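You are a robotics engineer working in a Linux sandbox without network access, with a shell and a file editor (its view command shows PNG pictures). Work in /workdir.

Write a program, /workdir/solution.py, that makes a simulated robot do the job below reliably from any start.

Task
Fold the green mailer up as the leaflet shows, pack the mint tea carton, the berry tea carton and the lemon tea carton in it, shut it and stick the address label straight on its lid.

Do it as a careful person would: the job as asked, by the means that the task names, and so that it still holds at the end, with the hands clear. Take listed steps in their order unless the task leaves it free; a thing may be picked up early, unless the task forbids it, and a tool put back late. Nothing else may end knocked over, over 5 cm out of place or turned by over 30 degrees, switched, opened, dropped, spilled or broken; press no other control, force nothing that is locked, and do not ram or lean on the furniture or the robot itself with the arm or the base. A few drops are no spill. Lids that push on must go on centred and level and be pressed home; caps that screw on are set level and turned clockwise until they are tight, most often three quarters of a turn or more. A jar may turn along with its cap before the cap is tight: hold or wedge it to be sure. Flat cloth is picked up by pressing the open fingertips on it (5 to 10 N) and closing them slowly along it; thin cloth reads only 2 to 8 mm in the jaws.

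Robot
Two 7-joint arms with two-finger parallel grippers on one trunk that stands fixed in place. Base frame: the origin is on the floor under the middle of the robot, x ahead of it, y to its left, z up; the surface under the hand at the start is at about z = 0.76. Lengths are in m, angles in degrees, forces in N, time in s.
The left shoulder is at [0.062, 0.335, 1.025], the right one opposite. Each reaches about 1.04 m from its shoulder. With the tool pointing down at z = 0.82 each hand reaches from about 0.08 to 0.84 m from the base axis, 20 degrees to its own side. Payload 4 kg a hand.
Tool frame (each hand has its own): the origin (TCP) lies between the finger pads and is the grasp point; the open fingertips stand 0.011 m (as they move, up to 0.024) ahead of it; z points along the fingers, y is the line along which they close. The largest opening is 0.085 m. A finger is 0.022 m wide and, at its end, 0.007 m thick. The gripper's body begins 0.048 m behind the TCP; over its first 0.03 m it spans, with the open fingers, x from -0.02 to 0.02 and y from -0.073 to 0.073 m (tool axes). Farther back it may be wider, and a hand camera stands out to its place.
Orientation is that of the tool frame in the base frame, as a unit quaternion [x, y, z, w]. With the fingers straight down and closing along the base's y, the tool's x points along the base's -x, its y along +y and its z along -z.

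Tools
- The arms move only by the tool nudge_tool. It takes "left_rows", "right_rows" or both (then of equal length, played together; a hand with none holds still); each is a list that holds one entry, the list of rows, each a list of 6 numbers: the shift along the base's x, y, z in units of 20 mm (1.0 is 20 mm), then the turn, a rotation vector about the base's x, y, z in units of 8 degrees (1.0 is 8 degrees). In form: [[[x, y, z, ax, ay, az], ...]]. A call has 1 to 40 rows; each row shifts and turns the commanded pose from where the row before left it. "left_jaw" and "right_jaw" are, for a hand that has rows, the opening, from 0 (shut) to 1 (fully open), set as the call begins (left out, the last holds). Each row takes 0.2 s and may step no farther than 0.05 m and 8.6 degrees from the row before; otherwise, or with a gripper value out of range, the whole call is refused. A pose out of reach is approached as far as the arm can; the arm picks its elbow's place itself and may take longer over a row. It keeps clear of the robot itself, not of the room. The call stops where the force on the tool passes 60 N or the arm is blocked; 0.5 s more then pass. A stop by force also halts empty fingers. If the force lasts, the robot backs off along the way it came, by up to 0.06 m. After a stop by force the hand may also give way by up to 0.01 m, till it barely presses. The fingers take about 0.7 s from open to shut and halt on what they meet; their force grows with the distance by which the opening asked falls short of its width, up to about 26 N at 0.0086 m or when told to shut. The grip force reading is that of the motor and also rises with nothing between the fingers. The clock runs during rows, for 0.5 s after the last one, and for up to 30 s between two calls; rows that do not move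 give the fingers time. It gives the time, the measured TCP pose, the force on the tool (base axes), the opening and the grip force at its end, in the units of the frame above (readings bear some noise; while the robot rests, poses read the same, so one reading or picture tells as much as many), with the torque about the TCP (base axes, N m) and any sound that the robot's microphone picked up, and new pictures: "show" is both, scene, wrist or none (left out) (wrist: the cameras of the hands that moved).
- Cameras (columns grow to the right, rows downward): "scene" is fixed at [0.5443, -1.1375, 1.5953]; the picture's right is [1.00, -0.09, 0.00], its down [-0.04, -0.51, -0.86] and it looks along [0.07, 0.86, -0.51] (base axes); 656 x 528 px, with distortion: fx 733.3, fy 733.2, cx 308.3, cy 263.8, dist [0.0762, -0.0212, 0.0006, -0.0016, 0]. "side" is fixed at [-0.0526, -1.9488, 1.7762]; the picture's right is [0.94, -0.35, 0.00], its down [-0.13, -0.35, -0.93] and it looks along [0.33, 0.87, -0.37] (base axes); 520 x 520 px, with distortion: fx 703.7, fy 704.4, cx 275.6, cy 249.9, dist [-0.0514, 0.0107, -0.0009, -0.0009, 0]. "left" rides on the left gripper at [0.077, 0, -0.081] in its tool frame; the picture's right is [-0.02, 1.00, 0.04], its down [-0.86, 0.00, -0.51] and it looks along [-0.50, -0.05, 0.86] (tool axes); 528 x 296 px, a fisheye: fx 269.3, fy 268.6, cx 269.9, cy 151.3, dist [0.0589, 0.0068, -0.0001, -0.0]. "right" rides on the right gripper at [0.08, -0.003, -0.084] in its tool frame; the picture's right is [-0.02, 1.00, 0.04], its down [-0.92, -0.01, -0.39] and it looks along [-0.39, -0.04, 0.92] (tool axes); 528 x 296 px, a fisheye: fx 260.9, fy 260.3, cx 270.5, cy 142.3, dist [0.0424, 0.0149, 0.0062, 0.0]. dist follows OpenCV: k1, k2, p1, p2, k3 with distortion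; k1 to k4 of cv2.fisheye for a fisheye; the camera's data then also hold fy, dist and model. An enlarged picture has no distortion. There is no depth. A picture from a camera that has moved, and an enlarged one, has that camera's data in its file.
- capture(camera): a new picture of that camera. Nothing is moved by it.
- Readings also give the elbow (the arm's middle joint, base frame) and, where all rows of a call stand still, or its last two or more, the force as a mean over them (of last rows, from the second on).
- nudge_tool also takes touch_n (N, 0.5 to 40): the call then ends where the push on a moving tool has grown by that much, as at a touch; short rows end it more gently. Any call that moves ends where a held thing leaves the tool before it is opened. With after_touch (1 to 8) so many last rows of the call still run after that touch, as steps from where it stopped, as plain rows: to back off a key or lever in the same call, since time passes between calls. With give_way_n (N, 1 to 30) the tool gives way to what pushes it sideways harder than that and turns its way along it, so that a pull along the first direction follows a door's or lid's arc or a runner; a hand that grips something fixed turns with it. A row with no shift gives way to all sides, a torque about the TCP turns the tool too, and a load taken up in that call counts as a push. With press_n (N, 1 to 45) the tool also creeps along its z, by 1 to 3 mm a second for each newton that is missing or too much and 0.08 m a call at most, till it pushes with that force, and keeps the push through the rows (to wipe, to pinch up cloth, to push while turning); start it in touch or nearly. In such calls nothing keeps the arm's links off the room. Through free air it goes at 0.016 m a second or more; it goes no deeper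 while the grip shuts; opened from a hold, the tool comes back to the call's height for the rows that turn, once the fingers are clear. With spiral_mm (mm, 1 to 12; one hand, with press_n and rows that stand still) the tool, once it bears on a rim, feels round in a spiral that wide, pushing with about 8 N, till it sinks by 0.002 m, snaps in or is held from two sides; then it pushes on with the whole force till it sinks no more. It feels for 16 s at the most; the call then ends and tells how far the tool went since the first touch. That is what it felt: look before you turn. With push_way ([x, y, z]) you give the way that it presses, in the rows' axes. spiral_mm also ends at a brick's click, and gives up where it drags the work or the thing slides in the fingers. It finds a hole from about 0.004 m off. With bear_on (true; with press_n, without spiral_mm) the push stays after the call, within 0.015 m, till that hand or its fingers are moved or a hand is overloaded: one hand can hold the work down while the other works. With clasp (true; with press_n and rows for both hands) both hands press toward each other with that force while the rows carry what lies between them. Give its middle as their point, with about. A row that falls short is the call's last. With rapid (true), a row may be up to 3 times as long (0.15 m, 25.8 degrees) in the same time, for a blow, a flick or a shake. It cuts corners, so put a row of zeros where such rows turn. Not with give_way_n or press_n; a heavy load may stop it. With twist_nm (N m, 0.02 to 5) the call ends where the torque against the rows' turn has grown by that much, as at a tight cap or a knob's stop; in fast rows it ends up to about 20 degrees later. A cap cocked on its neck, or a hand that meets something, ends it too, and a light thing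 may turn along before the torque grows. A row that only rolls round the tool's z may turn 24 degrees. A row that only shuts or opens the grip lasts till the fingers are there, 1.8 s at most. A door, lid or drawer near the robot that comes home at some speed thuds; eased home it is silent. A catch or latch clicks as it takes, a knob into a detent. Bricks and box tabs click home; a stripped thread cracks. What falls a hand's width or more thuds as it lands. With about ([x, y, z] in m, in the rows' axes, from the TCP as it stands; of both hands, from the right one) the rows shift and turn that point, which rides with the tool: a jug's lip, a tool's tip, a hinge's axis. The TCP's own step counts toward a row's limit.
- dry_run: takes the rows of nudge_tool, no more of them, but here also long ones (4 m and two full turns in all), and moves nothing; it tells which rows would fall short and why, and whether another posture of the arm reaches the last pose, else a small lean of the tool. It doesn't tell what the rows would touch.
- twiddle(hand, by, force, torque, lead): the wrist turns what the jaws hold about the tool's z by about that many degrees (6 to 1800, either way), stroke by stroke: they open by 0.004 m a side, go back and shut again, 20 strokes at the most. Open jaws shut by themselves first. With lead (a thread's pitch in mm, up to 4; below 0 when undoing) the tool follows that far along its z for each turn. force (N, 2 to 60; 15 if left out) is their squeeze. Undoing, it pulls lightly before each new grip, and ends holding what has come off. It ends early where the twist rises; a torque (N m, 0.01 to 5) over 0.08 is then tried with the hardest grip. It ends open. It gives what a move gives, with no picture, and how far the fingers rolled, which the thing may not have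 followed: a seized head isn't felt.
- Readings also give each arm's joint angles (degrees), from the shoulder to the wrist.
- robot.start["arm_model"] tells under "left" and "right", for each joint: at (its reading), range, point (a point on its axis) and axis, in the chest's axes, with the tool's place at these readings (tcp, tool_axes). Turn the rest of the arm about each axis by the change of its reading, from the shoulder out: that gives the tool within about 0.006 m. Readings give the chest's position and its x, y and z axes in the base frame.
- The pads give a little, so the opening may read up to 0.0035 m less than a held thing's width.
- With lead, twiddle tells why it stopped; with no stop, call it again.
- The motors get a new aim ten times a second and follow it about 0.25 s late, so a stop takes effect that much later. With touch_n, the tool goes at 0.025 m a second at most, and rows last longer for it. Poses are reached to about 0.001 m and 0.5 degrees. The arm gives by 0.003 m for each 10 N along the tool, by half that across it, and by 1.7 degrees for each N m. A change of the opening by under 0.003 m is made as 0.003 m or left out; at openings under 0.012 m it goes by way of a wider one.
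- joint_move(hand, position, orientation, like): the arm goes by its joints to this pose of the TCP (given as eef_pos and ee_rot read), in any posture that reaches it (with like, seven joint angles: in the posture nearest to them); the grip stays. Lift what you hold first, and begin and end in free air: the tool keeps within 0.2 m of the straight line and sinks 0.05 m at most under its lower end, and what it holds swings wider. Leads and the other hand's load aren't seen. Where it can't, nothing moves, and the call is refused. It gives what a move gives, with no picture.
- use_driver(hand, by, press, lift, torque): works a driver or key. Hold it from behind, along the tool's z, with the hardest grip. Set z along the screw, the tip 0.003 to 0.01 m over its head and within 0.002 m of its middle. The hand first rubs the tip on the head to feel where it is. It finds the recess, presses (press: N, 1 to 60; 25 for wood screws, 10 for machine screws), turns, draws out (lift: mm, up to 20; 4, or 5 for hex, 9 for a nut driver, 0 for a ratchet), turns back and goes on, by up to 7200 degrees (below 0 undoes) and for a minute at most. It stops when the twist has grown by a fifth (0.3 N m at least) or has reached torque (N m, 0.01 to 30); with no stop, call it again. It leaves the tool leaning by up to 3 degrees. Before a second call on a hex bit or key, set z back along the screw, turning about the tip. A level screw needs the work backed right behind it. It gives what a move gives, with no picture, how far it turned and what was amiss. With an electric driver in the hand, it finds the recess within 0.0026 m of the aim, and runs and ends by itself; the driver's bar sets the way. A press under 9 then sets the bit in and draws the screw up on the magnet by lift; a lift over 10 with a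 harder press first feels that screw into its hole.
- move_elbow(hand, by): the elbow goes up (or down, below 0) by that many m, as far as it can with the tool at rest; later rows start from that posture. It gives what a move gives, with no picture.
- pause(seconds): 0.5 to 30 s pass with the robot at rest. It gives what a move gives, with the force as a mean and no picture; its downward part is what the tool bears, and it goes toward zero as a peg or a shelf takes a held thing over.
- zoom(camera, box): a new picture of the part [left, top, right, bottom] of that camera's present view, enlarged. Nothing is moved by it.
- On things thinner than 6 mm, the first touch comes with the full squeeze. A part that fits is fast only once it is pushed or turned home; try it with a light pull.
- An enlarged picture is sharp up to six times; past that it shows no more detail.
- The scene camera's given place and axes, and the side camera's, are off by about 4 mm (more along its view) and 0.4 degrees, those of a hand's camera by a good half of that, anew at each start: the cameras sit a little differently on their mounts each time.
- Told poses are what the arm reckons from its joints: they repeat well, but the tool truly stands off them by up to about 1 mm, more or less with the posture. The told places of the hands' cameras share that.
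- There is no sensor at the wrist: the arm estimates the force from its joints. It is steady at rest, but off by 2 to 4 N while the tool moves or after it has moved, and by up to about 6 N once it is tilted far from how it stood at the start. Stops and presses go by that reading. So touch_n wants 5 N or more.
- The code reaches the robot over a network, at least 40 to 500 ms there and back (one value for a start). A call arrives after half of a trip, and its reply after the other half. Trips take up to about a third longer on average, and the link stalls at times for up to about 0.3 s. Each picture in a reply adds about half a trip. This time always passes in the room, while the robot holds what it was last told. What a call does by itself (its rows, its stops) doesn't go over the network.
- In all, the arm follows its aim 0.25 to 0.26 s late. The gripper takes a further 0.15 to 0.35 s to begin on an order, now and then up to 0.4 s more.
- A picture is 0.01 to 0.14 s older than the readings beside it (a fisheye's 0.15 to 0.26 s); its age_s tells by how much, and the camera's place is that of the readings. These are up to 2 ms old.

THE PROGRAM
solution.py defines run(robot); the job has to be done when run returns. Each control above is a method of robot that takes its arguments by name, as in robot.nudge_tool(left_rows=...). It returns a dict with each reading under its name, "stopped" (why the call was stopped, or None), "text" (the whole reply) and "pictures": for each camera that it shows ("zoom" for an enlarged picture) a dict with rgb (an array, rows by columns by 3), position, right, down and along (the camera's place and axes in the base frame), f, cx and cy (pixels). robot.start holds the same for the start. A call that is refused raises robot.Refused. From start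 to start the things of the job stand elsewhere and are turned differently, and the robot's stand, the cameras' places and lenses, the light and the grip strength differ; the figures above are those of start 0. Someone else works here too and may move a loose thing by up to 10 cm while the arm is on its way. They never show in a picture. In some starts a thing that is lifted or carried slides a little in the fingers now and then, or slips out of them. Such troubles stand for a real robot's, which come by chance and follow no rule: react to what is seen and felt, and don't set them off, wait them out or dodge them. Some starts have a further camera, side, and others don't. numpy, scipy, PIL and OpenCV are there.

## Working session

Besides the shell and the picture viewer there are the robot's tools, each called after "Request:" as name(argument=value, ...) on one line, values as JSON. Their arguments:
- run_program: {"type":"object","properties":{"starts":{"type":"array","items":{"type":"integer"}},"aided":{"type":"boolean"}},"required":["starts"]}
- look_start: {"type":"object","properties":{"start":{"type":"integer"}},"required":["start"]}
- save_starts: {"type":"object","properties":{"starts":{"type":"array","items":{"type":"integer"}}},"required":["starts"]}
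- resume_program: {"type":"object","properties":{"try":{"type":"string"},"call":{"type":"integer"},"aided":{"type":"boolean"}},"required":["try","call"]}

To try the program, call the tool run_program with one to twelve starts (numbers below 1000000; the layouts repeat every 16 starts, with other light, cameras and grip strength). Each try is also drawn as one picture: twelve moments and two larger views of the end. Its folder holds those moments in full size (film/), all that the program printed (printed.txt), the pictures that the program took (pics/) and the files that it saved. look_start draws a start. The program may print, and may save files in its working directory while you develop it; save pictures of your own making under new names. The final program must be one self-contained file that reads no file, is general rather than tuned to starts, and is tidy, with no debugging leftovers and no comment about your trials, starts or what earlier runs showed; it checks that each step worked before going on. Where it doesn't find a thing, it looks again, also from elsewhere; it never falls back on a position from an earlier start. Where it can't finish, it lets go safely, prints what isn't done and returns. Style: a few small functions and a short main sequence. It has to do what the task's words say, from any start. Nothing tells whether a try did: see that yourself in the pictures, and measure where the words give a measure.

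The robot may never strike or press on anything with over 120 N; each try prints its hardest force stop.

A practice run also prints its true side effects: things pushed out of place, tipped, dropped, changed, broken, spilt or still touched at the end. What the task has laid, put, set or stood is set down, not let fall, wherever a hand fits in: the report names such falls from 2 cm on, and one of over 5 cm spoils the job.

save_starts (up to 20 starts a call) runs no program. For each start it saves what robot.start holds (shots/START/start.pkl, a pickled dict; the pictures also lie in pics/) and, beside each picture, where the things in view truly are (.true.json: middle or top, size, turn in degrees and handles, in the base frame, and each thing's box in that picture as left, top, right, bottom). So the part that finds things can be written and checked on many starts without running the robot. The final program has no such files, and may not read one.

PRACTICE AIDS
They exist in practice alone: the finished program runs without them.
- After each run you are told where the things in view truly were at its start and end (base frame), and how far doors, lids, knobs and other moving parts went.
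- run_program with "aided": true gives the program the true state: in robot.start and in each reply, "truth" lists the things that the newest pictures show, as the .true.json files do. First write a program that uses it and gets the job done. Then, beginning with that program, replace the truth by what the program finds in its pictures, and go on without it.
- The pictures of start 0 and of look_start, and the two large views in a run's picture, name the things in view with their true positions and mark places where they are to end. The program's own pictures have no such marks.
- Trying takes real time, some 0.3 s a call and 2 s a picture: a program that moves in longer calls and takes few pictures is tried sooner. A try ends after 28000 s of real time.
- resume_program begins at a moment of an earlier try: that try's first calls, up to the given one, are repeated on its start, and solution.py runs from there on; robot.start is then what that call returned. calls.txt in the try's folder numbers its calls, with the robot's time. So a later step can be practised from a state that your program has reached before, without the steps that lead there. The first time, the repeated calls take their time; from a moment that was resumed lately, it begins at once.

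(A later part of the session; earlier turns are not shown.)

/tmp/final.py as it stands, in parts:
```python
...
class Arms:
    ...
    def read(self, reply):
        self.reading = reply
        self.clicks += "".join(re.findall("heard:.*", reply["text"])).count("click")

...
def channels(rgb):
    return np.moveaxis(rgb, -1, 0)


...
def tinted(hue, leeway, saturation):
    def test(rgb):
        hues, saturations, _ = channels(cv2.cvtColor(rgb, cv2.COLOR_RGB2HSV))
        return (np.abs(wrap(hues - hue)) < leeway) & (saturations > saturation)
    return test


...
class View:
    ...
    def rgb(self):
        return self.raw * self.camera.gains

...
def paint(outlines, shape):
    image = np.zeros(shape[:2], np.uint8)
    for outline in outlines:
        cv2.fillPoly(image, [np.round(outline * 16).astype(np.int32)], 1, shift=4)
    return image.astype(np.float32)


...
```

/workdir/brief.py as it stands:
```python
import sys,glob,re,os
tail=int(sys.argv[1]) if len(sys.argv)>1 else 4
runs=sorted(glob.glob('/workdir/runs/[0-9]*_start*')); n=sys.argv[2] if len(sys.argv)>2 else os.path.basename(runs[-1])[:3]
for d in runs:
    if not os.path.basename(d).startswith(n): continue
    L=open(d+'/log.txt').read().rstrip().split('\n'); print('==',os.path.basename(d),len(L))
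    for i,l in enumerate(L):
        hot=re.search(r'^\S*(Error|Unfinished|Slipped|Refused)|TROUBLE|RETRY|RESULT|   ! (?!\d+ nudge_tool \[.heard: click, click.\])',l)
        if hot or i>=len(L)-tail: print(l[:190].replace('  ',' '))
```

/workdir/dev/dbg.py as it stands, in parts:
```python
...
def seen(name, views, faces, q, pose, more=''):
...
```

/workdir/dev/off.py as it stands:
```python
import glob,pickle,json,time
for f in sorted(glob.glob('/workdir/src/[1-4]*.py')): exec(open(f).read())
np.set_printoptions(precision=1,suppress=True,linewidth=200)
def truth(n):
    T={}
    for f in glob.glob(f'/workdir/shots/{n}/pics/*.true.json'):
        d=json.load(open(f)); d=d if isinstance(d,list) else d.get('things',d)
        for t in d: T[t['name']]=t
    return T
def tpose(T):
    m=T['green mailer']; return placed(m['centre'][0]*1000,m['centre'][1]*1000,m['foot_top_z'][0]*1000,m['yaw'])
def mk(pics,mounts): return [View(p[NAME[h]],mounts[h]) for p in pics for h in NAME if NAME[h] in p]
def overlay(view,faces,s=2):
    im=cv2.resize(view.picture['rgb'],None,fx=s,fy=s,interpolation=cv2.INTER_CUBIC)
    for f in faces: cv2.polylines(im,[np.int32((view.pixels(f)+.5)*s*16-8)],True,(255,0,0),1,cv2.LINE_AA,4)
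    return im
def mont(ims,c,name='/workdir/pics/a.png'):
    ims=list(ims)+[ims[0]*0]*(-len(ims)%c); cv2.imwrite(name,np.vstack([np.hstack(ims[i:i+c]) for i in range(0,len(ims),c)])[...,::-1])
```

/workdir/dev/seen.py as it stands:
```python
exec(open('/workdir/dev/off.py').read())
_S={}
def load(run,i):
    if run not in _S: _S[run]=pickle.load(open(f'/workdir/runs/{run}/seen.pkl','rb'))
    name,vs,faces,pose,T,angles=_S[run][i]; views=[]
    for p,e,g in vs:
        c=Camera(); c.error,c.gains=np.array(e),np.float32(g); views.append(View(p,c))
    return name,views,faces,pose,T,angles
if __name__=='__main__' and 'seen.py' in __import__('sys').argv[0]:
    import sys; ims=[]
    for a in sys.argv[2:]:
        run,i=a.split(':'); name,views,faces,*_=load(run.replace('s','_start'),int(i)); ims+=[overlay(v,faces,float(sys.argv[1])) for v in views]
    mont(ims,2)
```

Request:
run_program(starts=[9005,9013,9028,9046,9064,9072,9090,9117])

```text
start 9005: the program ran to its end; ended at 981 s after 413 calls; force stops 0; side effects: none; picture: runs/063_start9005/film.png
truly, at the start (base frame, m): green mailer middle [0.501, 0.053, 0.753], turned -137.0 degrees; mint tea carton middle [0.571, 0.385, 0.768], turned -148.0 degrees; green mailer inside top [0.503, 0.05, 0.754], turned -137.0 degrees; berry tea carton middle [0.478, 0.403, 0.768], turned -99.0 degrees; lemon tea carton middle [0.404, 0.407, 0.768], turned -129.0 degrees; address label middle [0.494, -0.385, 0.827], turned -51.0 degrees; green mailer right outer wall middle [0.411, -0.03, 0.753], turned to -0.0 degrees (shut 90.0, open 0.0); green mailer right wall top middle [0.383, -0.055, 0.753], turned to 0.0 degrees (shut 90.0, open 0.0); green mailer right front ear middle [0.362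, 0.043, 0.753], turned to -0.0 degrees (shut 90.0, open 0.0); green mailer right inner wall middle [0.356, -0.08, 0.753], turned to 0.0 degrees (shut 90.0, open 0.0); green mailer right back ear middle [0.479, -0.084, 0.753], turned to 0.0 degrees (shut 90.0, open 0.0); green mailer front wall middle [0.441, 0.118, 0.753], turned to 0.0 degrees (shut 90.0, open 0.0); tea carton board middle [0.486, 0.392, 0.756], turned -95.0 degrees; green mailer back wall middle [0.56, -0.012, 0.753], turned to -0.0 degrees (shut 90.0, open 0.0); green mailer right lid wing middle [0.544, -0.144, 0.753], turned to 0.0 degrees (shut 90.0, open 0.0); green mailer left front ear middle [0.522, 0.191, 0.753], turned to -0.0 degrees (shut 90.0, open 0.0)
truly, at the end (base frame, m): green mailer middle [0.577, 0.001, 0.753], turned -91.0 degrees; mint tea carton middle [0.578, 0.0, 0.763], turned 180.0 degrees; green mailer inside top [0.581, 0.001, 0.754], turned -91.0 degrees; berry tea carton middle [0.578, 0.0, 0.78], turned 180.0 degrees; lemon tea carton middle [0.575, -0.001, 0.797], turned 180.0 degrees; address label middle [0.578, -0.018, 0.82], turned -92.0 degrees; green mailer right wall top middle [0.576, -0.084, 0.821], turned to 85.1 degrees (shut 90.0, open 0.0); green mailer right front ear middle [0.546, -0.084, 0.786], turned to 89.5 degrees (shut 90.0, open 0.0); green mailer right lid wing middle [0.578, -0.077, 0.793], turned to 88.1 degrees (shut 90.0, open 0.0); green mailer right inner wall middle [0.577, -0.081, 0.788], turned to 95.2 degrees (shut 90.0, open 0.0); green mailer right outer wall middle [0.576, -0.087, 0.787], turned to 89.7 degrees (shut 90.0, open 0.0); green mailer lid middle [0.578, 0.001, 0.819], turned to 91.5 degrees (shut 90.0, open 0.0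); green mailer front wall middle [0.523, 0.002, 0.787], turned to 89.3 degrees (shut 90.0, open 0.0); green mailer tuck flap middle [0.526, 0.002, 0.786], turned to 88.1 degrees (shut 90.0, open 0.0); green mailer right back ear middle [0.606, -0.084, 0.785], turned to 89.5 degrees (shut 90.0, open 0.0); green mailer back wall middle [0.631, 0.0, 0.787], turned to 91.0 degrees (shut 90.0, open 0.0)
truly, parts that move: green mailer right outer wall turns from 90 (shut) to 0 (open) degrees: -0 at the start, -0 to 90.1 on the way, 89.7 at the end; green mailer right wall top turns from 90 (shut) to 0 (open) degrees: 0 at the start, 0 to 98 on the way, 85.1 at the end; green mailer right front ear turns from 90 (shut) to 0 (open) degrees: -0 at the start, -19.2 to 151.3 on the way, 89.5 at the end; green mailer right inner wall turns from 90 (shut) to 0 (open) degrees: 0 at the start, 0 to 106.2 on the way, 95.2 at the end; green mailer right back ear turns from 90 (shut) to 0 (open) degrees: 0 at the start, -6.5 to 153.1 on the way, 89.5 at the end; green mailer front wall turns from 90 (shut) to 0 (open) degrees: 0 at the start, 0 to 143.5 on the way, 89.3 at the end; green mailer back wall turns from 90 (shut) to 0 (open) degrees: -0 at the start, -0 to 137.9 on the way, 91 at the end; green mailer right lid wing turns from 90 (shut) to 0 (open) degrees: 0 at the start, -1.4 to 92.1 on the way, 88.1 at the end

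start 9013: the program ran to its end; ended at 993 s after 420 calls; force stops 0; side effects: none; picture: runs/063_start9013/film.png
truly, at the start (base frame, m): green mailer middle [0.551, 0.02, 0.77], turned -120.0 degrees; mint tea carton middle [0.57, 0.39, 0.784], turned 27.0 degrees; green mailer inside top [0.555, 0.018, 0.771], turned -120.0 degrees; berry tea carton middle [0.658, 0.421, 0.784], turned -57.0 degrees; lemon tea carton middle [0.492, 0.357, 0.784], turned -70.0 degrees; address label middle [0.539, -0.262, 0.843], turned -123.0 degrees; green mailer right front ear middle [0.422, -0.031, 0.77], turned to -0.0 degrees (shut 90.0, open 0.0); tea carton board middle [0.57, 0.39, 0.772], turned -67.0 degrees; water jug middle [0.681, 0.597, 0.873], turned 60.0 degrees; green mailer right wall top middle [0.471, -0.118, 0.77], turned to 0.0 degrees (shut 90.0, open 0.0); green mailer right outer wall middle [0.49, -0.086, 0.77], turned to -0.0 degrees (shut 90.0, open 0.0); green mailer right inner wall middle [0.452, -0.15, 0.77], turned to 0.0 degrees (shut 90.0, open 0.0); green mailer front wall middle [0.475, 0.064, 0.77], turned to 0.0 degrees (shut 90.0, open 0.0); green mailer right back ear middle [0.571, -0.118, 0.77], turned to 0.0 degrees (shut 90.0, open 0.0); green mailer back wall middle [0.627, -0.025, 0.77], turned to -0.0 degrees (shut 90.0, open 0.0); green mailer left front ear middle [0.531, 0.157, 0.77], turned to -0.0 degrees (shut 90.0, open 0.0)
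truly, at the end (base frame, m): green mailer middle [0.576, 0.002, 0.77], turned -91.0 degrees; mint tea carton middle [0.578, 0.001, 0.78], turned -1.0 degrees; green mailer inside top [0.58, 0.002, 0.771], turned -91.0 degrees; berry tea carton middle [0.577, 0.001, 0.798], turned -180.0 degrees; lemon tea carton middle [0.576, 0.002, 0.815], turned 180.0 degrees; address label middle [0.576, -0.019, 0.837], turned -92.0 degrees; green mailer right wall top middle [0.575, -0.083, 0.838], turned to 84.7 degrees (shut 90.0, open 0.0); green mailer left wall top middle [0.577, 0.087, 0.838], turned to 84.4 degrees (shut 90.0, open 0.0); green mailer right lid wing middle [0.577, -0.076, 0.81], turned to 88.1 degrees (shut 90.0, open 0.0); green mailer right outer wall middle [0.575, -0.086, 0.804], turned to 89.7 degrees (shut 90.0, open 0.0); green mailer left lid wing middle [0.579, 0.079, 0.81], turned to 89.1 degrees (shut 90.0, open 0.0); green mailer right inner wall middle [0.575, -0.08, 0.805], turned to 95.7 degrees (shut 90.0, open 0.0); green mailer right front ear middle [0.545, -0.083, 0.802], turned to 89.5 degrees (shut 90.0, open 0.0); green mailer left outer wall middle [0.577, 0.091, 0.804], turned to 89.6 degrees (shut 90.0, open 0.0); green mailer left front ear middle [0.547, 0.087, 0.802], turned to 89.5 degrees (shut 90.0, open 0.0); green mailer left inner wall middle [0.577, 0.083, 0.805], turned to 95.0 degrees (shut 90.0, open 0.0)
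truly, parts that move: green mailer right front ear turns from 90 (shut) to 0 (open) degrees: -0 at the start, -16.8 to 149.6 on the way, 89.5 at the end; green mailer right wall top turns from 90 (shut) to 0 (open) degrees: 0 at the start, 0 to 98 on the way, 84.7 at the end; green mailer right outer wall turns from 90 (shut) to 0 (open) degrees: -0 at the start, -0 to 89.8 on the way, 89.7 at the end; green mailer right inner wall turns from 90 (shut) to 0 (open) degrees: 0 at the start, 0 to 105.2 on the way, 95.7 at the end; green mailer front wall turns from 90 (shut) to 0 (open) degrees: 0 at the start, 0 to 142.6 on the way, 89.3 at the end; green mailer right back ear turns from 90 (shut) to 0 (open) degrees: 0 at the start, -6.4 to 153 on the way, 89.5 at the end; green mailer back wall turns from 90 (shut) to 0 (open) degrees: -0 at the start, -0 to 138 on the way, 91.1 at the end; green mailer left front ear turns from 90 (shut) to 0 (open) degrees: -0 at the start, -16.8 to 151.7 on the way, 89.5 at the end

start 9028: the program ran to its end; ended at 1066 s after 408 calls; force stops 0; side effects: none; picture: runs/063_start9028/film.png
truly, at the start (base frame, m): green mailer middle [0.508, -0.015, 0.769], turned -87.0 degrees; mint tea carton middle [0.686, 0.309, 0.784], turned -83.0 degrees; green mailer inside top [0.512, -0.014, 0.77], turned -87.0 degrees; berry tea carton middle [0.533, 0.317, 0.784], turned 121.0 degrees; lemon tea carton middle [0.619, 0.327, 0.784], turned 86.0 degrees; address label middle [0.482, -0.356, 0.843], turned -75.0 degrees; green mailer right wall top middle [0.516, -0.174, 0.769], turned to 0.0 degrees (shut 90.0, open 0.0); green mailer right inner wall middle [0.517, -0.211, 0.769], turned to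 0.0 degrees (shut 90.0, open 0.0); green mailer right outer wall middle [0.514, -0.137, 0.769], turned to -0.0 degrees (shut 90.0, open 0.0); label feeder middle [0.528, -0.343, 0.805], turned -75.0 degrees; green mailer right front ear middle [0.427, -0.127, 0.769], turned to -0.0 degrees (shut 90.0, open 0.0); green mailer right back ear middle [0.6, -0.119, 0.769], turned to 0.0 degrees (shut 90.0, open 0.0); green mailer front wall middle [0.421, -0.019, 0.769], turned to 0.0 degrees (shut 90.0, open 0.0); green mailer right lid wing middle [0.687, -0.109, 0.769], turned to 0.0 degrees (shut 90.0, open 0.0); green mailer back wall middle [0.596, -0.011, 0.769], turned to -0.0 degrees (shut 90.0, open 0.0); green mailer left inner wall middle [0.499, 0.182, 0.769], turned to 0.0 degrees (shut 90.0, open 0.0)
truly, at the end (base frame, m): green mailer middle [0.58, 0.001, 0.769], turned -91.0 degrees; mint tea carton middle [0.582, 0.002, 0.779], turned 177.0 degrees; green mailer inside top [0.584, 0.001, 0.77], turned -91.0 degrees; berry tea carton middle [0.579, 0.001, 0.797], turned -1.0 degrees; lemon tea carton middle [0.575, 0.001, 0.815], turned -1.0 degrees; address label middle [0.581, -0.02, 0.836], turned -91.0 degrees; green mailer left wall top middle [0.582, 0.086, 0.837], turned to 84.9 degrees (shut 90.0, open 0.0); green mailer right wall top middle [0.578, -0.084, 0.837], turned to 85.4 degrees (shut 90.0, open 0.0); green mailer left lid wing middle [0.583, 0.078, 0.809], turned to 89.1 degrees (shut 90.0, open 0.0); green mailer right lid wing middle [0.58, -0.077, 0.809], turned to 88.1 degrees (shut 90.0, open 0.0); green mailer left outer wall middle [0.582, 0.09, 0.803], turned to 89.6 degrees (shut 90.0, open 0.0); green mailer right outer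 wall middle [0.578, -0.087, 0.803], turned to 89.7 degrees (shut 90.0, open 0.0); green mailer left front ear middle [0.551, 0.087, 0.802], turned to 89.5 degrees (shut 90.0, open 0.0); green mailer left inner wall middle [0.582, 0.082, 0.804], turned to 94.5 degrees (shut 90.0, open 0.0); green mailer right inner wall middle [0.578, -0.081, 0.804], turned to 95.0 degrees (shut 90.0, open 0.0); green mailer right front ear middle [0.548, -0.083, 0.802], turned to 89.5 degrees (shut 90.0, open 0.0)
truly, parts that move: green mailer right wall top turns from 90 (shut) to 0 (open) degrees: 0 at the start, 0 to 98.1 on the way, 85.4 at the end; green mailer right inner wall turns from 90 (shut) to 0 (open) degrees: 0 at the start, 0 to 110.7 on the way, 95 at the end; green mailer right outer wall turns from 90 (shut) to 0 (open) degrees: -0 at the start, -0 to 90 on the way, 89.7 at the end; green mailer right front ear turns from 90 (shut) to 0 (open) degrees: -0 at the start, -16.4 to 151.2 on the way, 89.5 at the end; green mailer right back ear turns from 90 (shut) to 0 (open) degrees: 0 at the start, -6.3 to 153.1 on the way, 89.5 at the end; green mailer front wall turns from 90 (shut) to 0 (open) degrees: 0 at the start, 0 to 142.4 on the way, 89.3 at the end; green mailer right lid wing turns from 90 (shut) to 0 (open) degrees: 0 at the start, -0.8 to 92.2 on the way, 88.1 at the end; green mailer back wall turns from 90 (shut) to 0 (open) degrees: -0 at the start, -0.1 to 137.9 on the way, 91 at the end

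start 9046: the program ran to its end; ended at 1224 s after 443 calls; force stops 0; side effects: parcel goods was pushed out of place; picture: runs/063_start9046/film.png
truly, at the start (base frame, m): green mailer middle [0.579, -0.112, 0.765], turned -135.0 degrees; mint tea carton middle [0.566, 0.239, 0.779], turned 5.0 degrees; green mailer inside top [0.582, -0.115, 0.766], turned -135.0 degrees; berry tea carton middle [0.557, 0.324, 0.779], turned -170.0 degrees; lemon tea carton middle [0.589, 0.159, 0.779], turned -149.0 degrees; address label middle [0.543, -0.449, 0.838], turned -77.0 degrees; tea carton board middle [0.578, 0.234, 0.767], turned 7.0 degrees; green mailer right inner wall middle [0.441, -0.252, 0.765], turned to 0.0 degrees (shut 90.0, open 0.0); green mailer right wall top middle [0.467, -0.226, 0.765], turned to 0.0 degrees (shut 90.0, open 0.0); green mailer right outer wall middle [0.493, -0.199, 0.765], turned to -0.0 degrees (shut 90.0, open 0.0); green mailer right back ear middle [0.565, -0.25, 0.765], turned to 0.0 degrees (shut 90.0, open 0.0); green mailer right front ear middle [0.441, -0.129, 0.765], turned to -0.0 degrees (shut 90.0, open 0.0); green mailer left front ear middle [0.594, 0.027, 0.765], turned to -0.0 degrees (shut 90.0, open 0.0); label feeder middle [0.59, -0.438, 0.801], turned -77.0 degrees; green mailer right lid wing middle [0.632, -0.307, 0.765], turned to 0.0 degrees (shut 90.0, open 0.0); green mailer back wall middle [0.642, -0.174, 0.765], turned to -0.0 degrees (shut 90.0, open 0.0)
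truly, at the end (base frame, m): green mailer middle [0.577, 0.003, 0.765], turned -91.0 degrees; mint tea carton middle [0.582, 0.002, 0.774], turned 180.0 degrees; green mailer inside top [0.581, 0.003, 0.766], turned -91.0 degrees; berry tea carton middle [0.582, 0.002, 0.79], turned 0.0 degrees; lemon tea carton middle [0.58, 0.002, 0.806], turned 179.0 degrees; address label middle [0.578, -0.019, 0.832], turned -90.0 degrees; green mailer right wall top middle [0.576, -0.082, 0.833], turned to 85.2 degrees (shut 90.0, open 0.0); green mailer left wall top middle [0.578, 0.088, 0.833], turned to 84.1 degrees (shut 90.0, open 0.0); green mailer right lid wing middle [0.578, -0.075, 0.805], turned to 88.1 degrees (shut 90.0, open 0.0); green mailer left lid wing middle [0.58, 0.08, 0.805], turned to 89.1 degrees (shut 90.0, open 0.0); green mailer right outer wall middle [0.576, -0.086, 0.799], turned to 89.7 degrees (shut 90.0, open 0.0); green mailer left outer wall middle [0.578, 0.091, 0.799], turned to 89.6 degrees (shut 90.0, open 0.0); green mailer right inner wall middle [0.576, -0.079, 0.8], turned to 95.2 degrees (shut 90.0, open 0.0); green mailer right front ear middle [0.546, -0.082, 0.797], turned to 89.5 degrees (shut 90.0, open 0.0); green mailer left front ear middle [0.548, 0.088, 0.797], turned to 89.5 degrees (shut 90.0, open 0.0); green mailer left inner wall middle [0.578, 0.084, 0.8], turned to 95.3 degrees (shut 90.0, open 0.0)
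truly, parts that move: green mailer right inner wall turns from 90 (shut) to 0 (open) degrees: 0 at the start, 0 to 100.3 on the way, 95.2 at the end; green mailer right wall top turns from 90 (shut) to 0 (open) degrees: 0 at the start, 0 to 98.1 on the way, 85.2 at the end; green mailer right outer wall turns from 90 (shut) to 0 (open) degrees: -0 at the start, -0 to 90 on the way, 89.7 at the end; green mailer right back ear turns from 90 (shut) to 0 (open) degrees: 0 at the start, -8.3 to 153.2 on the way, 89.5 at the end; green mailer right front ear turns from 90 (shut) to 0 (open) degrees: -0 at the start, -17.8 to 150 on the way, 89.5 at the end; green mailer left front ear turns from 90 (shut) to 0 (open) degrees: -0 at the start, -17.8 to 151.8 on the way, 89.5 at the end; green mailer right lid wing turns from 90 (shut) to 0 (open) degrees: 0 at the start, -1 to 91.4 on the way, 88.1 at the end; green mailer back wall turns from 90 (shut) to 0 (open) degrees: -0 at the start, -0 to 139.3 on the way, 91 at the end

start 9064: the program ran to its end; ended at 1241 s after 589 calls; force stops 0; side effects: none; picture: runs/063_start9064/film.png
truly, at the start (base frame, m): green mailer middle [0.482, 0.087, 0.763], turned -123.0 degrees; mint tea carton middle [0.355, 0.358, 0.779], turned 136.0 degrees; green mailer inside top [0.485, 0.085, 0.764], turned -123.0 degrees; berry tea carton middle [0.413, 0.391, 0.779], turned 123.0 degrees; lemon tea carton middle [0.5, 0.378, 0.779], turned 114.0 degrees; address label middle [0.445, -0.289, 0.837], turned -76.0 degrees; green mailer right wall top middle [0.396, -0.047, 0.763], turned to 0.0 degrees (shut 90.0, open 0.0); green mailer right outer wall middle [0.416, -0.016, 0.763], turned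 to -0.0 degrees (shut 90.0, open 0.0); green mailer right inner wall middle [0.376, -0.078, 0.763], turned to 0.0 degrees (shut 90.0, open 0.0); green mailer right front ear middle [0.35, 0.042, 0.763], turned to -0.0 degrees (shut 90.0, open 0.0); green mailer right back ear middle [0.496, -0.051, 0.763], turned to 0.0 degrees (shut 90.0, open 0.0); green mailer front wall middle [0.408, 0.134, 0.763], turned to 0.0 degrees (shut 90.0, open 0.0); tea carton board middle [0.429, 0.377, 0.766], turned -75.0 degrees; green mailer back wall middle [0.556, 0.04, 0.763], turned to -0.0 degrees (shut 90.0, open 0.0); green mailer right lid wing middle [0.574, -0.092, 0.763], turned to 0.0 degrees (shut 90.0, open 0.0); water jug middle [0.613, 0.638, 0.866], turned 112.0 degrees
truly, at the end (base frame, m): green mailer middle [0.576, 0.002, 0.763], turned -91.0 degrees; mint tea carton middle [0.582, 0.0, 0.773], turned -1.0 degrees; green mailer inside top [0.58, 0.002, 0.764], turned -91.0 degrees; berry tea carton middle [0.58, 0.0, 0.792], turned 0.0 degrees; lemon tea carton middle [0.577, 0.001, 0.81], turned -1.0 degrees; address label middle [0.575, -0.018, 0.83], turned -93.0 degrees; green mailer left wall top middle [0.576, 0.088, 0.831], turned to 84.5 degrees (shut 90.0, open 0.0); green mailer right wall top middle [0.575, -0.083, 0.831], turned to 84.7 degrees (shut 90.0, open 0.0); green mailer left lid wing middle [0.578, 0.08, 0.804], turned to 89.1 degrees (shut 90.0, open 0.0); green mailer left outer wall middle [0.576, 0.091, 0.797], turned to 89.6 degrees (shut 90.0, open 0.0); green mailer left inner wall middle [0.576, 0.084, 0.798], turned to 94.8 degrees (shut 90.0, open 0.0); green mailer left front ear middle [0.546, 0.088, 0.796], turned to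 89.5 degrees (shut 90.0, open 0.0); green mailer right lid wing middle [0.577, -0.075, 0.803], turned to 88.6 degrees (shut 90.0, open 0.0); green mailer right front ear middle [0.544, -0.082, 0.796], turned to 89.5 degrees (shut 90.0, open 0.0); green mailer right outer wall middle [0.575, -0.086, 0.797], turned to 89.6 degrees (shut 90.0, open 0.0); green mailer right inner wall middle [0.575, -0.079, 0.798], turned to 95.1 degrees (shut 90.0, open 0.0)
truly, parts that move: green mailer right wall top turns from 90 (shut) to 0 (open) degrees: 0 at the start, 0 to 98 on the way, 84.7 at the end; green mailer right outer wall turns from 90 (shut) to 0 (open) degrees: -0 at the start, -0 to 89.8 on the way, 89.6 at the end; green mailer right inner wall turns from 90 (shut) to 0 (open) degrees: 0 at the start, 0 to 106.3 on the way, 95.1 at the end; green mailer right front ear turns from 90 (shut) to 0 (open) degrees: -0 at the start, -13.7 to 147.1 on the way, 89.5 at the end; green mailer right back ear turns from 90 (shut) to 0 (open) degrees: 0 at the start, -7.6 to 154.2 on the way, 89.5 at the end; green mailer front wall turns from 90 (shut) to 0 (open) degrees: 0 at the start, 0 to 141.6 on the way, 89.3 at the end; green mailer back wall turns from 90 (shut) to 0 (open) degrees: -0 at the start, -0.6 to 138.6 on the way, 91 at the end; green mailer right lid wing turns from 90 (shut) to 0 (open) degrees: 0 at the start, -1.3 to 91.4 on the way, 88.6 at the end

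start 9072: the program ran to its end; ended at 993 s after 412 calls; force stops 0; side effects: none; picture: runs/063_start9072/film.png
truly, at the start (base frame, m): green mailer middle [0.567, 0.086, 0.761], turned -100.0 degrees; mint tea carton middle [0.446, 0.412, 0.776], turned 104.0 degrees; green mailer inside top [0.571, 0.085, 0.763], turned -100.0 degrees; berry tea carton middle [0.515, 0.448, 0.776], turned 115.0 degrees; lemon tea carton middle [0.583, 0.468, 0.776], turned -70.0 degrees; address label middle [0.535, -0.247, 0.835], turned -115.0 degrees; tea carton board middle [0.519, 0.431, 0.764], turned -68.0 degrees; green mailer left inner wall middle [0.601, 0.279, 0.761], turned to 0.0 degrees (shut 90.0, open 0.0); green mailer right front ear middle [0.463, -0.007, 0.761], turned to -0.0 degrees (shut 90.0, open 0.0); green mailer left front ear middle [0.501, 0.208, 0.761], turned to -0.0 degrees (shut 90.0, open 0.0); green mailer left wall top middle [0.595, 0.243, 0.761], turned to 0.0 degrees (shut 90.0, open 0.0); green mailer left outer wall middle [0.588, 0.206, 0.761], turned to -0.0 degrees (shut 90.0, open 0.0); green mailer right wall top middle [0.539, -0.072, 0.761], turned to 0.0 degrees (shut 90.0, open 0.0); green mailer front wall middle [0.481, 0.101, 0.761], turned to 0.0 degrees (shut 90.0, open 0.0); green mailer right outer wall middle [0.546, -0.035, 0.761], turned to -0.0 degrees (shut 90.0, open 0.0); green mailer right inner wall middle [0.533, -0.108, 0.761], turned to 0.0 degrees (shut 90.0, open 0.0)
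truly, at the end (base frame, m): green mailer middle [0.576, 0.004, 0.761], turned -91.0 degrees; mint tea carton middle [0.584, 0.002, 0.771], turned -1.0 degrees; green mailer inside top [0.58, 0.003, 0.763], turned -91.0 degrees; berry tea carton middle [0.583, 0.002, 0.788], turned -1.0 degrees; lemon tea carton middle [0.582, 0.003, 0.805], turned 180.0 degrees; address label middle [0.576, -0.017, 0.829], turned -91.0 degrees; green mailer right wall top middle [0.575, -0.082, 0.83], turned to 85.1 degrees (shut 90.0, open 0.0); green mailer left wall top middle [0.577, 0.089, 0.83], turned to 84.6 degrees (shut 90.0, open 0.0); green mailer right lid wing middle [0.576, -0.074, 0.802], turned to 88.1 degrees (shut 90.0, open 0.0); green mailer right outer wall middle [0.575, -0.085, 0.796], turned to 89.7 degrees (shut 90.0, open 0.0); green mailer left lid wing middle [0.579, 0.081, 0.802], turned to 89.1 degrees (shut 90.0, open 0.0); green mailer right inner wall middle [0.575, -0.078, 0.797], turned to 95.2 degrees (shut 90.0, open 0.0); green mailer left outer wall middle [0.577, 0.092, 0.796], turned to 89.6 degrees (shut 90.0, open 0.0); green mailer right front ear middle [0.544, -0.081, 0.794], turned to 89.5 degrees (shut 90.0, open 0.0); green mailer left front ear middle [0.547, 0.089, 0.794], turned to 89.5 degrees (shut 90.0, open 0.0); green mailer left inner wall middle [0.577, 0.085, 0.797], turned to 94.8 degrees (shut 90.0, open 0.0)
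truly, parts that move: green mailer left inner wall turns from 90 (shut) to 0 (open) degrees: 0 at the start, 0 to 109.4 on the way, 94.8 at the end; green mailer right front ear turns from 90 (shut) to 0 (open) degrees: -0 at the start, -17.1 to 150.5 on the way, 89.5 at the end; green mailer left front ear turns from 90 (shut) to 0 (open) degrees: -0 at the start, -17.1 to 151.5 on the way, 89.5 at the end; green mailer left wall top turns from 90 (shut) to 0 (open) degrees: 0 at the start, 0 to 95.2 on the way, 84.6 at the end; green mailer left outer wall turns from 90 (shut) to 0 (open) degrees: -0 at the start, -0 to 90.3 on the way, 89.6 at the end; green mailer right wall top turns from 90 (shut) to 0 (open) degrees: 0 at the start, 0 to 98 on the way, 85.1 at the end; green mailer front wall turns from 90 (shut) to 0 (open) degrees: 0 at the start, 0 to 142.7 on the way, 89.3 at the end; green mailer right outer wall turns from 90 (shut) to 0 (open) degrees: -0 at the start, -0 to 89.9 on the way, 89.7 at the end

start 9090: the program ran to its end; ended at 1007 s after 432 calls; force stops 0; side effects: none; picture: runs/063_start9090/film.png
truly, at the start (base frame, m): green mailer middle [0.609, 0.132, 0.761], turned -104.0 degrees; mint tea carton middle [0.607, 0.449, 0.776], turned 102.0 degrees; green mailer inside top [0.613, 0.131, 0.763], turned -104.0 degrees; berry tea carton middle [0.689, 0.449, 0.776], turned 100.0 degrees; lemon tea carton middle [0.524, 0.422, 0.776], turned -74.0 degrees; address label middle [0.565, -0.19, 0.835], turned -93.0 degrees; green mailer right front ear middle [0.498, 0.048, 0.761], turned to -0.0 degrees (shut 90.0, open 0.0); green mailer right inner wall middle [0.56, -0.059, 0.761], turned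 to 0.0 degrees (shut 90.0, open 0.0); green mailer right wall top middle [0.569, -0.023, 0.761], turned to 0.0 degrees (shut 90.0, open 0.0); tea carton board middle [0.601, 0.439, 0.764], turned 103.0 degrees; green mailer right outer wall middle [0.579, 0.013, 0.761], turned to -0.0 degrees (shut 90.0, open 0.0); green mailer front wall middle [0.524, 0.153, 0.761], turned to 0.0 degrees (shut 90.0, open 0.0); green mailer left front ear middle [0.552, 0.259, 0.761], turned to -0.0 degrees (shut 90.0, open 0.0); label feeder middle [0.613, -0.192, 0.797], turned -93.0 degrees; green mailer left inner wall middle [0.658, 0.322, 0.761], turned to 0.0 degrees (shut 90.0, open 0.0); green mailer right back ear middle [0.666, 0.005, 0.761], turned to 0.0 degrees (shut 90.0, open 0.0)
truly, at the end (base frame, m): green mailer middle [0.576, 0.001, 0.761], turned -90.0 degrees; mint tea carton middle [0.575, 0.001, 0.771], turned -1.0 degrees; green mailer inside top [0.58, 0.001, 0.763], turned -90.0 degrees; berry tea carton middle [0.578, 0.001, 0.787], turned -1.0 degrees; lemon tea carton middle [0.57, 0.002, 0.803], turned 180.0 degrees; address label middle [0.576, -0.019, 0.829], turned -91.0 degrees; green mailer right wall top middle [0.576, -0.084, 0.83], turned to 85.0 degrees (shut 90.0, open 0.0); green mailer left wall top middle [0.576, 0.086, 0.83], turned to 84.0 degrees (shut 90.0, open 0.0); green mailer right lid wing middle [0.577, -0.077, 0.802], turned to 88.1 degrees (shut 90.0, open 0.0); label feeder middle [0.613, -0.192, 0.797], turned -93.0 degrees; green mailer right outer wall middle [0.576, -0.087, 0.795], turned to 89.7 degrees (shut 90.0, open 0.0); green mailer left lid wing middle [0.578, 0.079, 0.802], turned to 89.1 degrees (shut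 90.0, open 0.0); green mailer right inner wall middle [0.576, -0.081, 0.796], turned to 95.4 degrees (shut 90.0, open 0.0); green mailer left outer wall middle [0.576, 0.09, 0.795], turned to 89.6 degrees (shut 90.0, open 0.0); green mailer right front ear middle [0.545, -0.084, 0.794], turned to 89.5 degrees (shut 90.0, open 0.0); green mailer left front ear middle [0.545, 0.086, 0.794], turned to 89.5 degrees (shut 90.0, open 0.0)
truly, parts that move: green mailer right front ear turns from 90 (shut) to 0 (open) degrees: -0 at the start, -14.2 to 150.6 on the way, 89.5 at the end; green mailer right inner wall turns from 90 (shut) to 0 (open) degrees: 0 at the start, 0 to 106.1 on the way, 95.4 at the end; green mailer right wall top turns from 90 (shut) to 0 (open) degrees: 0 at the start, 0 to 98 on the way, 85 at the end; green mailer right outer wall turns from 90 (shut) to 0 (open) degrees: -0 at the start, -0 to 89.9 on the way, 89.7 at the end; green mailer front wall turns from 90 (shut) to 0 (open) degrees: 0 at the start, 0 to 141.9 on the way, 89.3 at the end; green mailer left front ear turns from 90 (shut) to 0 (open) degrees: -0 at the start, -14.2 to 150.8 on the way, 89.5 at the end; green mailer left inner wall turns from 90 (shut) to 0 (open) degrees: 0 at the start, 0 to 109.8 on the way, 95.4 at the end; green mailer right back ear turns from 90 (shut) to 0 (open) degrees: 0 at the start, -5.9 to 153 on the way, 89.5 at the end

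start 9117: the program ran to its end; ended at 1021 s after 412 calls; force stops 0; side effects: none; picture: runs/063_start9117/film.png
truly, at the start (base frame, m): green mailer middle [0.501, 0.053, 0.753], turned -137.0 degrees; mint tea carton middle [0.571, 0.385, 0.768], turned -148.0 degrees; green mailer inside top [0.503, 0.05, 0.754], turned -137.0 degrees; berry tea carton middle [0.478, 0.403, 0.768], turned -99.0 degrees; lemon tea carton middle [0.404, 0.407, 0.768], turned -129.0 degrees; address label middle [0.494, -0.385, 0.827], turned -51.0 degrees; green mailer right back ear middle [0.479, -0.084, 0.753], turned to 0.0 degrees (shut 90.0, open 0.0); green mailer right outer wall middle [0.411, -0.03, 0.753], turned to -0.0 degrees (shut 90.0, open 0.0); green mailer right wall top middle [0.383, -0.055, 0.753], turned to 0.0 degrees (shut 90.0, open 0.0); green mailer right inner wall middle [0.356, -0.08, 0.753], turned to 0.0 degrees (shut 90.0, open 0.0); green mailer back wall middle [0.56, -0.012, 0.753], turned to -0.0 degrees (shut 90.0, open 0.0); green mailer right lid wing middle [0.544, -0.144, 0.753], turned to 0.0 degrees (shut 90.0, open 0.0); green mailer right front ear middle [0.362, 0.043, 0.753], turned to -0.0 degrees (shut 90.0, open 0.0); green mailer lid middle [0.619, -0.075, 0.753], turned to -0.0 degrees (shut 90.0, open 0.0); green mailer front wall middle [0.441, 0.118, 0.753], turned to 0.0 degrees (shut 90.0, open 0.0); green mailer left back ear middle [0.639, 0.063, 0.753], turned to 0.0 degrees (shut 90.0, open 0.0)
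truly, at the end (base frame, m): green mailer middle [0.578, 0.002, 0.753], turned -91.0 degrees; mint tea carton middle [0.58, 0.001, 0.763], turned 180.0 degrees; green mailer inside top [0.582, 0.002, 0.754], turned -91.0 degrees; berry tea carton middle [0.58, 0.001, 0.78], turned 179.0 degrees; lemon tea carton middle [0.577, 0.001, 0.797], turned 179.0 degrees; address label middle [0.58, -0.02, 0.82], turned -91.0 degrees; green mailer right wall top middle [0.577, -0.084, 0.821], turned to 83.8 degrees (shut 90.0, open 0.0); green mailer right front ear middle [0.547, -0.083, 0.786], turned to 89.5 degrees (shut 90.0, open 0.0); green mailer right lid wing middle [0.579, -0.076, 0.793], turned to 88.1 degrees (shut 90.0, open 0.0); green mailer right inner wall middle [0.577, -0.08, 0.788], turned to 96.5 degrees (shut 90.0, open 0.0); green mailer right outer wall middle [0.577, -0.087, 0.787], turned to 89.7 degrees (shut 90.0, open 0.0); green mailer lid middle [0.579, 0.002, 0.819], turned to 91.5 degrees (shut 90.0, open 0.0); green mailer front wall middle [0.524, 0.002, 0.787], turned to 89.3 degrees (shut 90.0, open 0.0); green mailer tuck flap middle [0.527, 0.002, 0.786], turned to 88.1 degrees (shut 90.0, open 0.0); green mailer right back ear middle [0.606, -0.084, 0.785], turned to 89.5 degrees (shut 90.0, open 0.0); green mailer left wall top middle [0.579, 0.087, 0.821], turned to 83.1 degrees (shut 90.0, open 0.0)
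truly, parts that move: green mailer right back ear turns from 90 (shut) to 0 (open) degrees: 0 at the start, -5.8 to 153.5 on the way, 89.5 at the end; green mailer right outer wall turns from 90 (shut) to 0 (open) degrees: -0 at the start, -0 to 89.8 on the way, 89.7 at the end; green mailer right wall top turns from 90 (shut) to 0 (open) degrees: 0 at the start, 0 to 98 on the way, 83.8 at the end; green mailer right inner wall turns from 90 (shut) to 0 (open) degrees: 0 at the start, 0 to 106.2 on the way, 96.5 at the end; green mailer back wall turns from 90 (shut) to 0 (open) degrees: -0 at the start, -0.6 to 137.5 on the way, 91 at the end; green mailer right lid wing turns from 90 (shut) to 0 (open) degrees: 0 at the start, -1.1 to 92.1 on the way, 88.1 at the end; green mailer right front ear turns from 90 (shut) to 0 (open) degrees: -0 at the start, -13.9 to 150.8 on the way, 89.5 at the end; green mailer lid turns from 90 (shut) to 0 (open) degrees: -0 at the start, -48.7 to 91.5 on the way, 91.5 at the end
```

```bash
cd /workdir && cp -r src src063
python3 brief.py 0 063 | grep -v "RESULT The mailer" | cut -c1-150 | uniq -c; head -42 runs/063_start9046/log.txt | cut -c1-110
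```

```text
      1 == 063_start9005 129
      1   ! 378 nudge_tool ['right hand out of reach, approached as far as the arm can: row 1 (row 1: joint 4 at its end (1 is at the shoulder); short by 0.00
      1   ! 379 nudge_tool ['right hand out of reach, approached as far as the arm can: row 1 (row 1: joint 4 at its end (1 is at the shoulder); short by 0.00
      1   ! 410 nudge_tool ['right hand out of reach, approached as far as the arm can: row 1 (row 1: joint 4 at its end (1 is at the shoulder); short by 0.01
      1   ! 412 nudge_tool ['right hand out of reach, approached as far as the arm can: row 1 (row 1: joint 4 at its end (1 is at the shoulder); short by 0.01
      1 RESULT Stopped because a hand could not get where it had to. Not done: stick label
      1 == 063_start9013 128
      1 == 063_start9028 125
      1 == 063_start9046 135
      1 == 063_start9064 195
      3   RETRY pick_carton the berry tea carton was not found
      1   RETRY pack_carton the berry tea carton was not found
      3   RETRY pick_carton the berry tea carton was not found
      1   RETRY pack_carton the berry tea carton was not found
      1   RETRY pick_carton the fingers missed the berry tea carton
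      1   ! 586 nudge_tool ['right hand out of reach, approached as far as the arm can: row 6 (row 6: joint 5, 7 at its end (1 is at the shoulder); short by 0
      1 RESULT Stopped because a hand could not get where it had to. Not done: stick label
      1 == 063_start9072 125
      1 == 063_start9090 134
      1   TROUBLE shut_lid the lid did not come down on the walls
      1 == 063_start9117 127
      1   ! 409 nudge_tool ['right hand out of reach, approached as far as the arm can: row 1 (row 1: joint 4 at its end (1 is at the shoulder); short by 0.01
      1   ! 411 nudge_tool ['right hand out of reach, approached as far as the arm can: row 1 (row 1: joint 4 at its end (1 is at the shoulder); short by 0.01
      1 RESULT Stopped because a hand could not get where it had to. Not done: stick label
#11 [0] see mailer q=1.00 [ 578.6 -110.6  761.  -134.3]  
   home [485.  -92.6]
#13 felt r F(1,0,2) e(0,0,0) w0.0   
#17 [1] see mailer q=0.98 [ 578.2 -110.5  763.4 -134.4]   | 
#19 slid [ 4.  -2.3  7.3] r F(6,-1,9) e(4,2,5) w0.0   
#25 [2] see mailer q=0.12 [506.2 -93.7 763.4 -93.4]   | 
#25 [3] see mailer q=0.98 [ 520.3  -98.   763.4 -105.7]   | 
#27 slid [ 3.  -0.6  7.6] r F(5,-3,10) e(2,-1,5) w0.0   
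#33 [4] see mailer q=0.26 [509.7 -91.2 763.4 -97.3]   | 
#33 [5] see mailer q=0.98 [ 513.8  -95.   763.4 -101.9]   | 
#35 slid [ 4.6 -1.1  5.4] r F(2,-2,11) e(1,1,5) w0.0   
#41 [6] see mailer q=0.98 [505.4 -92.4 763.4 -96.8]   | 
#43 slid [ 4.5 -0.3  9. ] r F(-1,-1,11) e(-0,1,5) w0.0   
#49 [7] see mailer q=0.98 [497.7 -92.  763.4 -92.6]   | 
#54 felt l F(0,-0,0) e(0,0,0) w0.0   
#56 touch 67.1 l F(-2,-9,1) e(-0,-6,-1) w85.7   
#57 lifted 65.7 l F(-2,-12,10) e(0,-9,2) w85.7   
#62 over l F(-2,-5,9) e(0,-1,3) w0.0   
#71 [8] see mailer q=0.89 [496.9 -92.8 762.7 -92.6]  F=85 | 
#71 [9] see mailer q=0.77 [496.9 -92.7 762.7 -92.6]  F=46 | 
#71 [10] see mailer q=0.75 [496.9 -92.7 762.7 -92.6]  F=0 | 
#74 taken l F(-0,2,2) e(-0,0,1) w3.1   
#76 rolled l F(-1,1,2) e(0,-1,-1) w2.9   
#79 taken r F(4,1,0) e(1,1,1) w2.9   
#80 bent [ 4.6 -7.2 14.1] r F(7,5,14) e(2,3,6) w3.1   
#81 bent [ 3.  -1.8  3.8] r F(2,3,4) e(0,0,0) w3.6   
#83 bent [ 2.  -5.   5.5] r F(5,2,6) e(0,-1,1) w2.9   
#94 [11] see mailer q=0.84 [519.7 -93.6 762.7 -90. ]  F=85 B=76 lid=-31 | 
#94 [12] see mailer q=0.84 [519.7 -93.6 762.7 -90. ]  F=85 B=76 lid=-31 | 
#94 [13] see mailer q=0.40 [519.7 -91.2 762.7 -90. ]  F=85 B=-7 lid=-5 | 
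#97 taken r F(2,-0,0) e(-0,-1,1) w2.9   
#101 taken l F(0,1,2) e(-0,0,1) w2.9   
#102 ear l F(1,2,2) e(1,1,1) w3.1   
#109 taken l F(-1,3,-1) e(-0,-0,-0) w2.9   
#110 ear l F(3,-1,1) e(0,-1,1) w3.1   
#122 [14] see mailer q=0.89 [519.6 -92.6 762.7 -89.8]  F=85 B=71 lid=-29 | 
#125 taken l F(-1,2,1) e(-1,0,1) w3.1   
#129 taken r F(-0,-1,-1) e(0,1,-0) w2.9   
#130 ear r F(3,3,-2) e(1,3,1) w3.1   
#137 taken r F(3,0,-1) e(-0,-1,-2) w2.9   
#138 ear r F(1,-1,-1) e(0,1,0) w3.1   
#150 [15] see mailer q=0.93 [519.9 -93.  762.7 -89.8]  F=86 B=71 lid=-28 | 
```

```bash
cd /workdir && rj() { grep -E "^($2) " runs/063_start$1/joints.txt | sed -E 's/\[[^]]*\] //; s/,//g'; }; rj 9005 "34[0-9]|35[0-9]|36[0-9]|37[0-9]|410" | awk '{k=$4$5$6$7$8$9$10; if(k!=p) print; p=k}' | cut -c1-90; echo; tail -45 runs/063_start9064/joints.txt | sed -E 's/\[[^]]*\] //; s/,//g' | awk '{k=$4$5$6$7; if(k!=p) print; p=k}' | cut -c1-90; grep -h "out of reach" runs/063_start9064/log.txt | cut -c1-200; grep -B7 -A4 TROUBLE runs/063_start9090/log.txt | cut -c1-110; grep -h "pressed \[" runs/06[23]*/log.txt | sed -E 's/.*(\[.*\]).*/\1/' | tr '\n' ' '; grep -m8 "see berry" runs/063_start9064/log.txt | cut -c1-80
```

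```text
340 joint_move 859 [-11 32 -28 82 -6 65 -100 557 -173 988 -1 2 1]
344 nudge_tool 866 [-8 41 -64 68 36 91 41 530 -135 1043 0 -1 1]
346 joint_move 872 [13 29 -16 70 7 82 62 530 -135 1043 0 1 0]
347 pause 874 [13 29 -16 70 8 82 62 530 -135 1043 -1 1 0]
350 nudge_tool 880 [30 26 23 76 -10 81 -97 530 -200 1043 0 1 1]
352 joint_move 885 [4 26 -19 74 9 81 -112 529 -200 1042 0 1 0]
356 nudge_tool 893 [-78 27 -66 119 12 54 96 342 -406 920 0 1 2]
359 nudge_tool 897 [-61 50 -61 90 32 76 124 444 -500 890 1 2 2]
362 nudge_tool 905 [-66 79 -35 69 -23 91 45 480 -479 831 -1 0 2]
363 nudge_tool 907 [-65 78 -37 78 -23 82 45 483 -433 831 1 0 0]
364 nudge_tool 909 [-65 78 -37 78 -24 82 45 484 -433 834 0 1 5]
365 nudge_tool 911 [-67 76 -36 78 -22 85 46 464 -450 838 0 2 2]
366 nudge_tool 914 [-67 77 -36 78 -22 85 46 464 -450 838 -1 0 1]
369 nudge_tool 920 [-26 105 -84 136 -8 -74 35 539 -40 860 -1 0 0]
370 nudge_tool 923 [-26 105 -84 136 -9 -74 35 539 -40 860 -1 1 2]
373 nudge_tool 926 [-25 107 -82 136 -4 -77 34 538 -41 849 0 0 3]
377 nudge_tool 936 [-27 108 -81 141 -4 -80 35 519 -58 852 -1 1 1]
378 nudge_tool 937 [-28 112 -85 145 -5 -84 40 503 -71 860 0 -1 1]
410 nudge_tool 978 [-27 109 -85 145 -6 -84 38 505 -71 868 0 0 2]

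542 nudge_tool 1168 [-76 68 -32 120 -42 53 71 391 -335 849 -2 4 -1]
545 nudge_tool 1175 [-15 59 -40 133 -158 54 142 538 -41 870 -2 4 0]
549 nudge_tool 1180 [-15 60 -39 132 -156 53 142 539 -42 861 -1 2 0]
553 nudge_tool 1191 [-19 60 -39 136 -154 54 142 525 -63 864 -2 1 2]
554 nudge_tool 1192 [-23 58 -39 140 -151 54 143 507 -85 875 1 1 2]
585 nudge_tool 1237 [-40 38 -71 104 -161 -36 -148 536 -139 991 -2 4 1]
586 nudge_tool 1239 [-33 33 -58 98 -174 -43 -176 541 -146 993 -1 2 2]
587 nudge_tool 1240 [-33 33 -59 98 -174 -43 -176 541 -146 993 -1 2 1]
   ! 586 nudge_tool ['right hand out of reach, approached as far as the arm can: row 6 (row 6: joint 5, 7 at its end (1 is at the shoulder); short by 0.001 m and 7.0 degree']
#321 free l F(0,-0,-2) e(-0,0,1) w17.9    lj4=138 lj7=-175 rj7=-170
#323 astride l F(0,1,1) e(-0,-0,0) w49.9    rj7=-170
#325 free r F(5,-3,-0) e(-0,0,-0) w17.9    rj4=138 rj7=-175
#328 pinned [84.1 14.  71.6] r F(2,2,30) e(0,0,0) w0.0   
#329 in l F(2,1,4) e(-0,1,0) w51.1   
#330 down l F(0,13,24) e(-0,13,15) w53.0   
#331 pressed [ -0.9 -13.2  94.6] l F(-3,8,15) e(0,0,0) w51.5   
   TROUBLE shut_lid the lid did not come down on the walls
#341 [33] see mailer q=0.94 [574.1   0.8 759.5 -90.1]  tuck=103 Lw=90 Rw=90 lid=67 | 
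#341 [34] see mailer q=0.76 [574.2   0.6 759.5 -90.1]  tuck=68 Lw=69 Rw=69 lid=67 | 
#341 [35] see mailer q=0.41 [574.2   0.7 759.5 -90. ]  tuck=45 Lw=48 Rw=48 lid=18 | 
#342 astride l F(-1,2,1) e(-1,-0,-0) w49.9   
[ -0.7 -25.3  67. ] [ -0.2 -23.1  66.2] [ -1.3 -24.9  66.7] [ -1.3 -24.7  66.8] [ -9.6 -35.7  32.4] [ -8.1 -35.5  33.6] [ -5.5 -30.1  51. ] [ -0.9 -25.5  66.5] [ -0.7 -24.4  67.3] [ -0.8 -24.7  66.6] [ -0.4 -23.8  66.8] [ -0.8 -24.3  67.3] [ -0.9 -25.3  67. ] [ -1.1 -24.7  66.8] [ -1.5 -24.8  67.1] [ -0.7 -25.4  67.1] [ -0.5 -25.1  66.8] [ -0.9 -13.2  94.6] [ -1.4 -25.   67.1] [ -1.3 -24.1  65.8] #246 [24] see berry t q=0.98 [-346.  -106.    24.8   33.4]  [69.9 38.7]
#249 [25] see berry t q=0.00 [-271.6  -18.5   24.   -56.6]  [71. 40.]
#252 [26] see berry t q=0.71 [-348.2 -107.    24.7   32.7]  [69.7 37.4]
#255 [27] see berry t q=0.00 [-276.8  -13.5   24.   -57.3]  [71. 40.]
#258 [28] see berry t q=0.00 [-153.8  113.    25.   -49.6]  [71. 40.]
#261 [29] see berry t q=1.00 [-346.5 -107.3   24.7   33.2]  [69. 39.]
#264 [30] see berry t q=0.00 [-272.1  -19.8   24.   -56.8]  [71. 40.]
#267 [31] see berry t q=0.71 [-345.1 -107.1   25.    32.1]  [71.  40.6]
```

```bash
cd /workdir && python3 dev/seen.py 0.8 063s9064:24 063s9064:25 063s9090:33 && cat > /tmp/t.py <<'EOF'
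exec(open('/workdir/dev/seen.py').read())
for i in (24,25):
    name,views,faces,pose,T,ang=load('063_start9064',i); v=views[0]; rgb=v.rgb
    hues,sat,_=channels(cv2.cvtColor(rgb,cv2.COLOR_RGB2HSV)); least=rgb.min(axis=2); p99=np.percentile(least,99)
    frame=tinted(302,62,.09)(rgb)
    print(i,'gains',v.camera.gains.round(2).tolist(),'p99',p99)
    for k in (.25,.35,.45,.55,.65,.75,.85):
        for blob in cv2.findContours(np.uint8(least>k*p99),cv2.RETR_LIST,cv2.CHAIN_APPROX_SIMPLE)[0]:
            a=-cv2.contourArea(blob,True)
            if 600<a<20000:
                inner=paint([cv2.convexHull(blob)],frame.shape); ring=cv2.dilate(inner,np.ones((7,7)))>inner
                if frame[ring].mean()>0.05: print('   ',k,a,round(frame[ring].mean(),2),np.percentile(hues[ring],[20,50,80]),np.percentile(sat[ring],[20,50,80]).round(2).tolist(),np.median(rgb[inner>0],0),np.median(rgb[ring],0))
EOF
python3 /tmp/t.py
```

```text
24 gains [0.9100000262260437, 1.0, 1.1399999856948853] p99 232.42511
    0.75 1311.0 0.92 [286.3 301.5 324.4] [0.21, 0.26, 0.28] [231.8 253.3 289.4] [170.  128.7 160.5]
    0.75 2051.0 0.11 [13.5 17.3 28.8] [0.15, 0.18, 0.22] [211.5 184.8 177. ] [200.3 175.6 167.8]
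    0.85 988.5 0.46 [323.5 331.1 340.5] [0.08, 0.09, 0.11] [221.9 199.1 207.2] [211.4 192.1 201.2]
    0.85 1257.0 0.94 [282.4 297.4 319.9] [0.22, 0.25, 0.28] [231.8 253.4 289.5] [172.2 132.5 164.6]
25 gains [0.9100000262260437, 1.0, 1.1399999856948853] p99 222.15509
    0.75 3446.5 0.06 [32.6 40.7 43. ] [0.28, 0.29, 0.32] [231.9 217.1 169.1] [231.5 208.6 161.9]
    0.85 3271.0 0.14 [ 14.1  31.5 286. ] [0.09, 0.16, 0.2] [230.  208.7 195.7] [187.4 171.8 157.3]
    0.85 2940.0 0.97 [299.6 305.8 314.6] [0.17, 0.25, 0.29] [216.2 206.8 209.9] [120.5  89.6 118. ]
```

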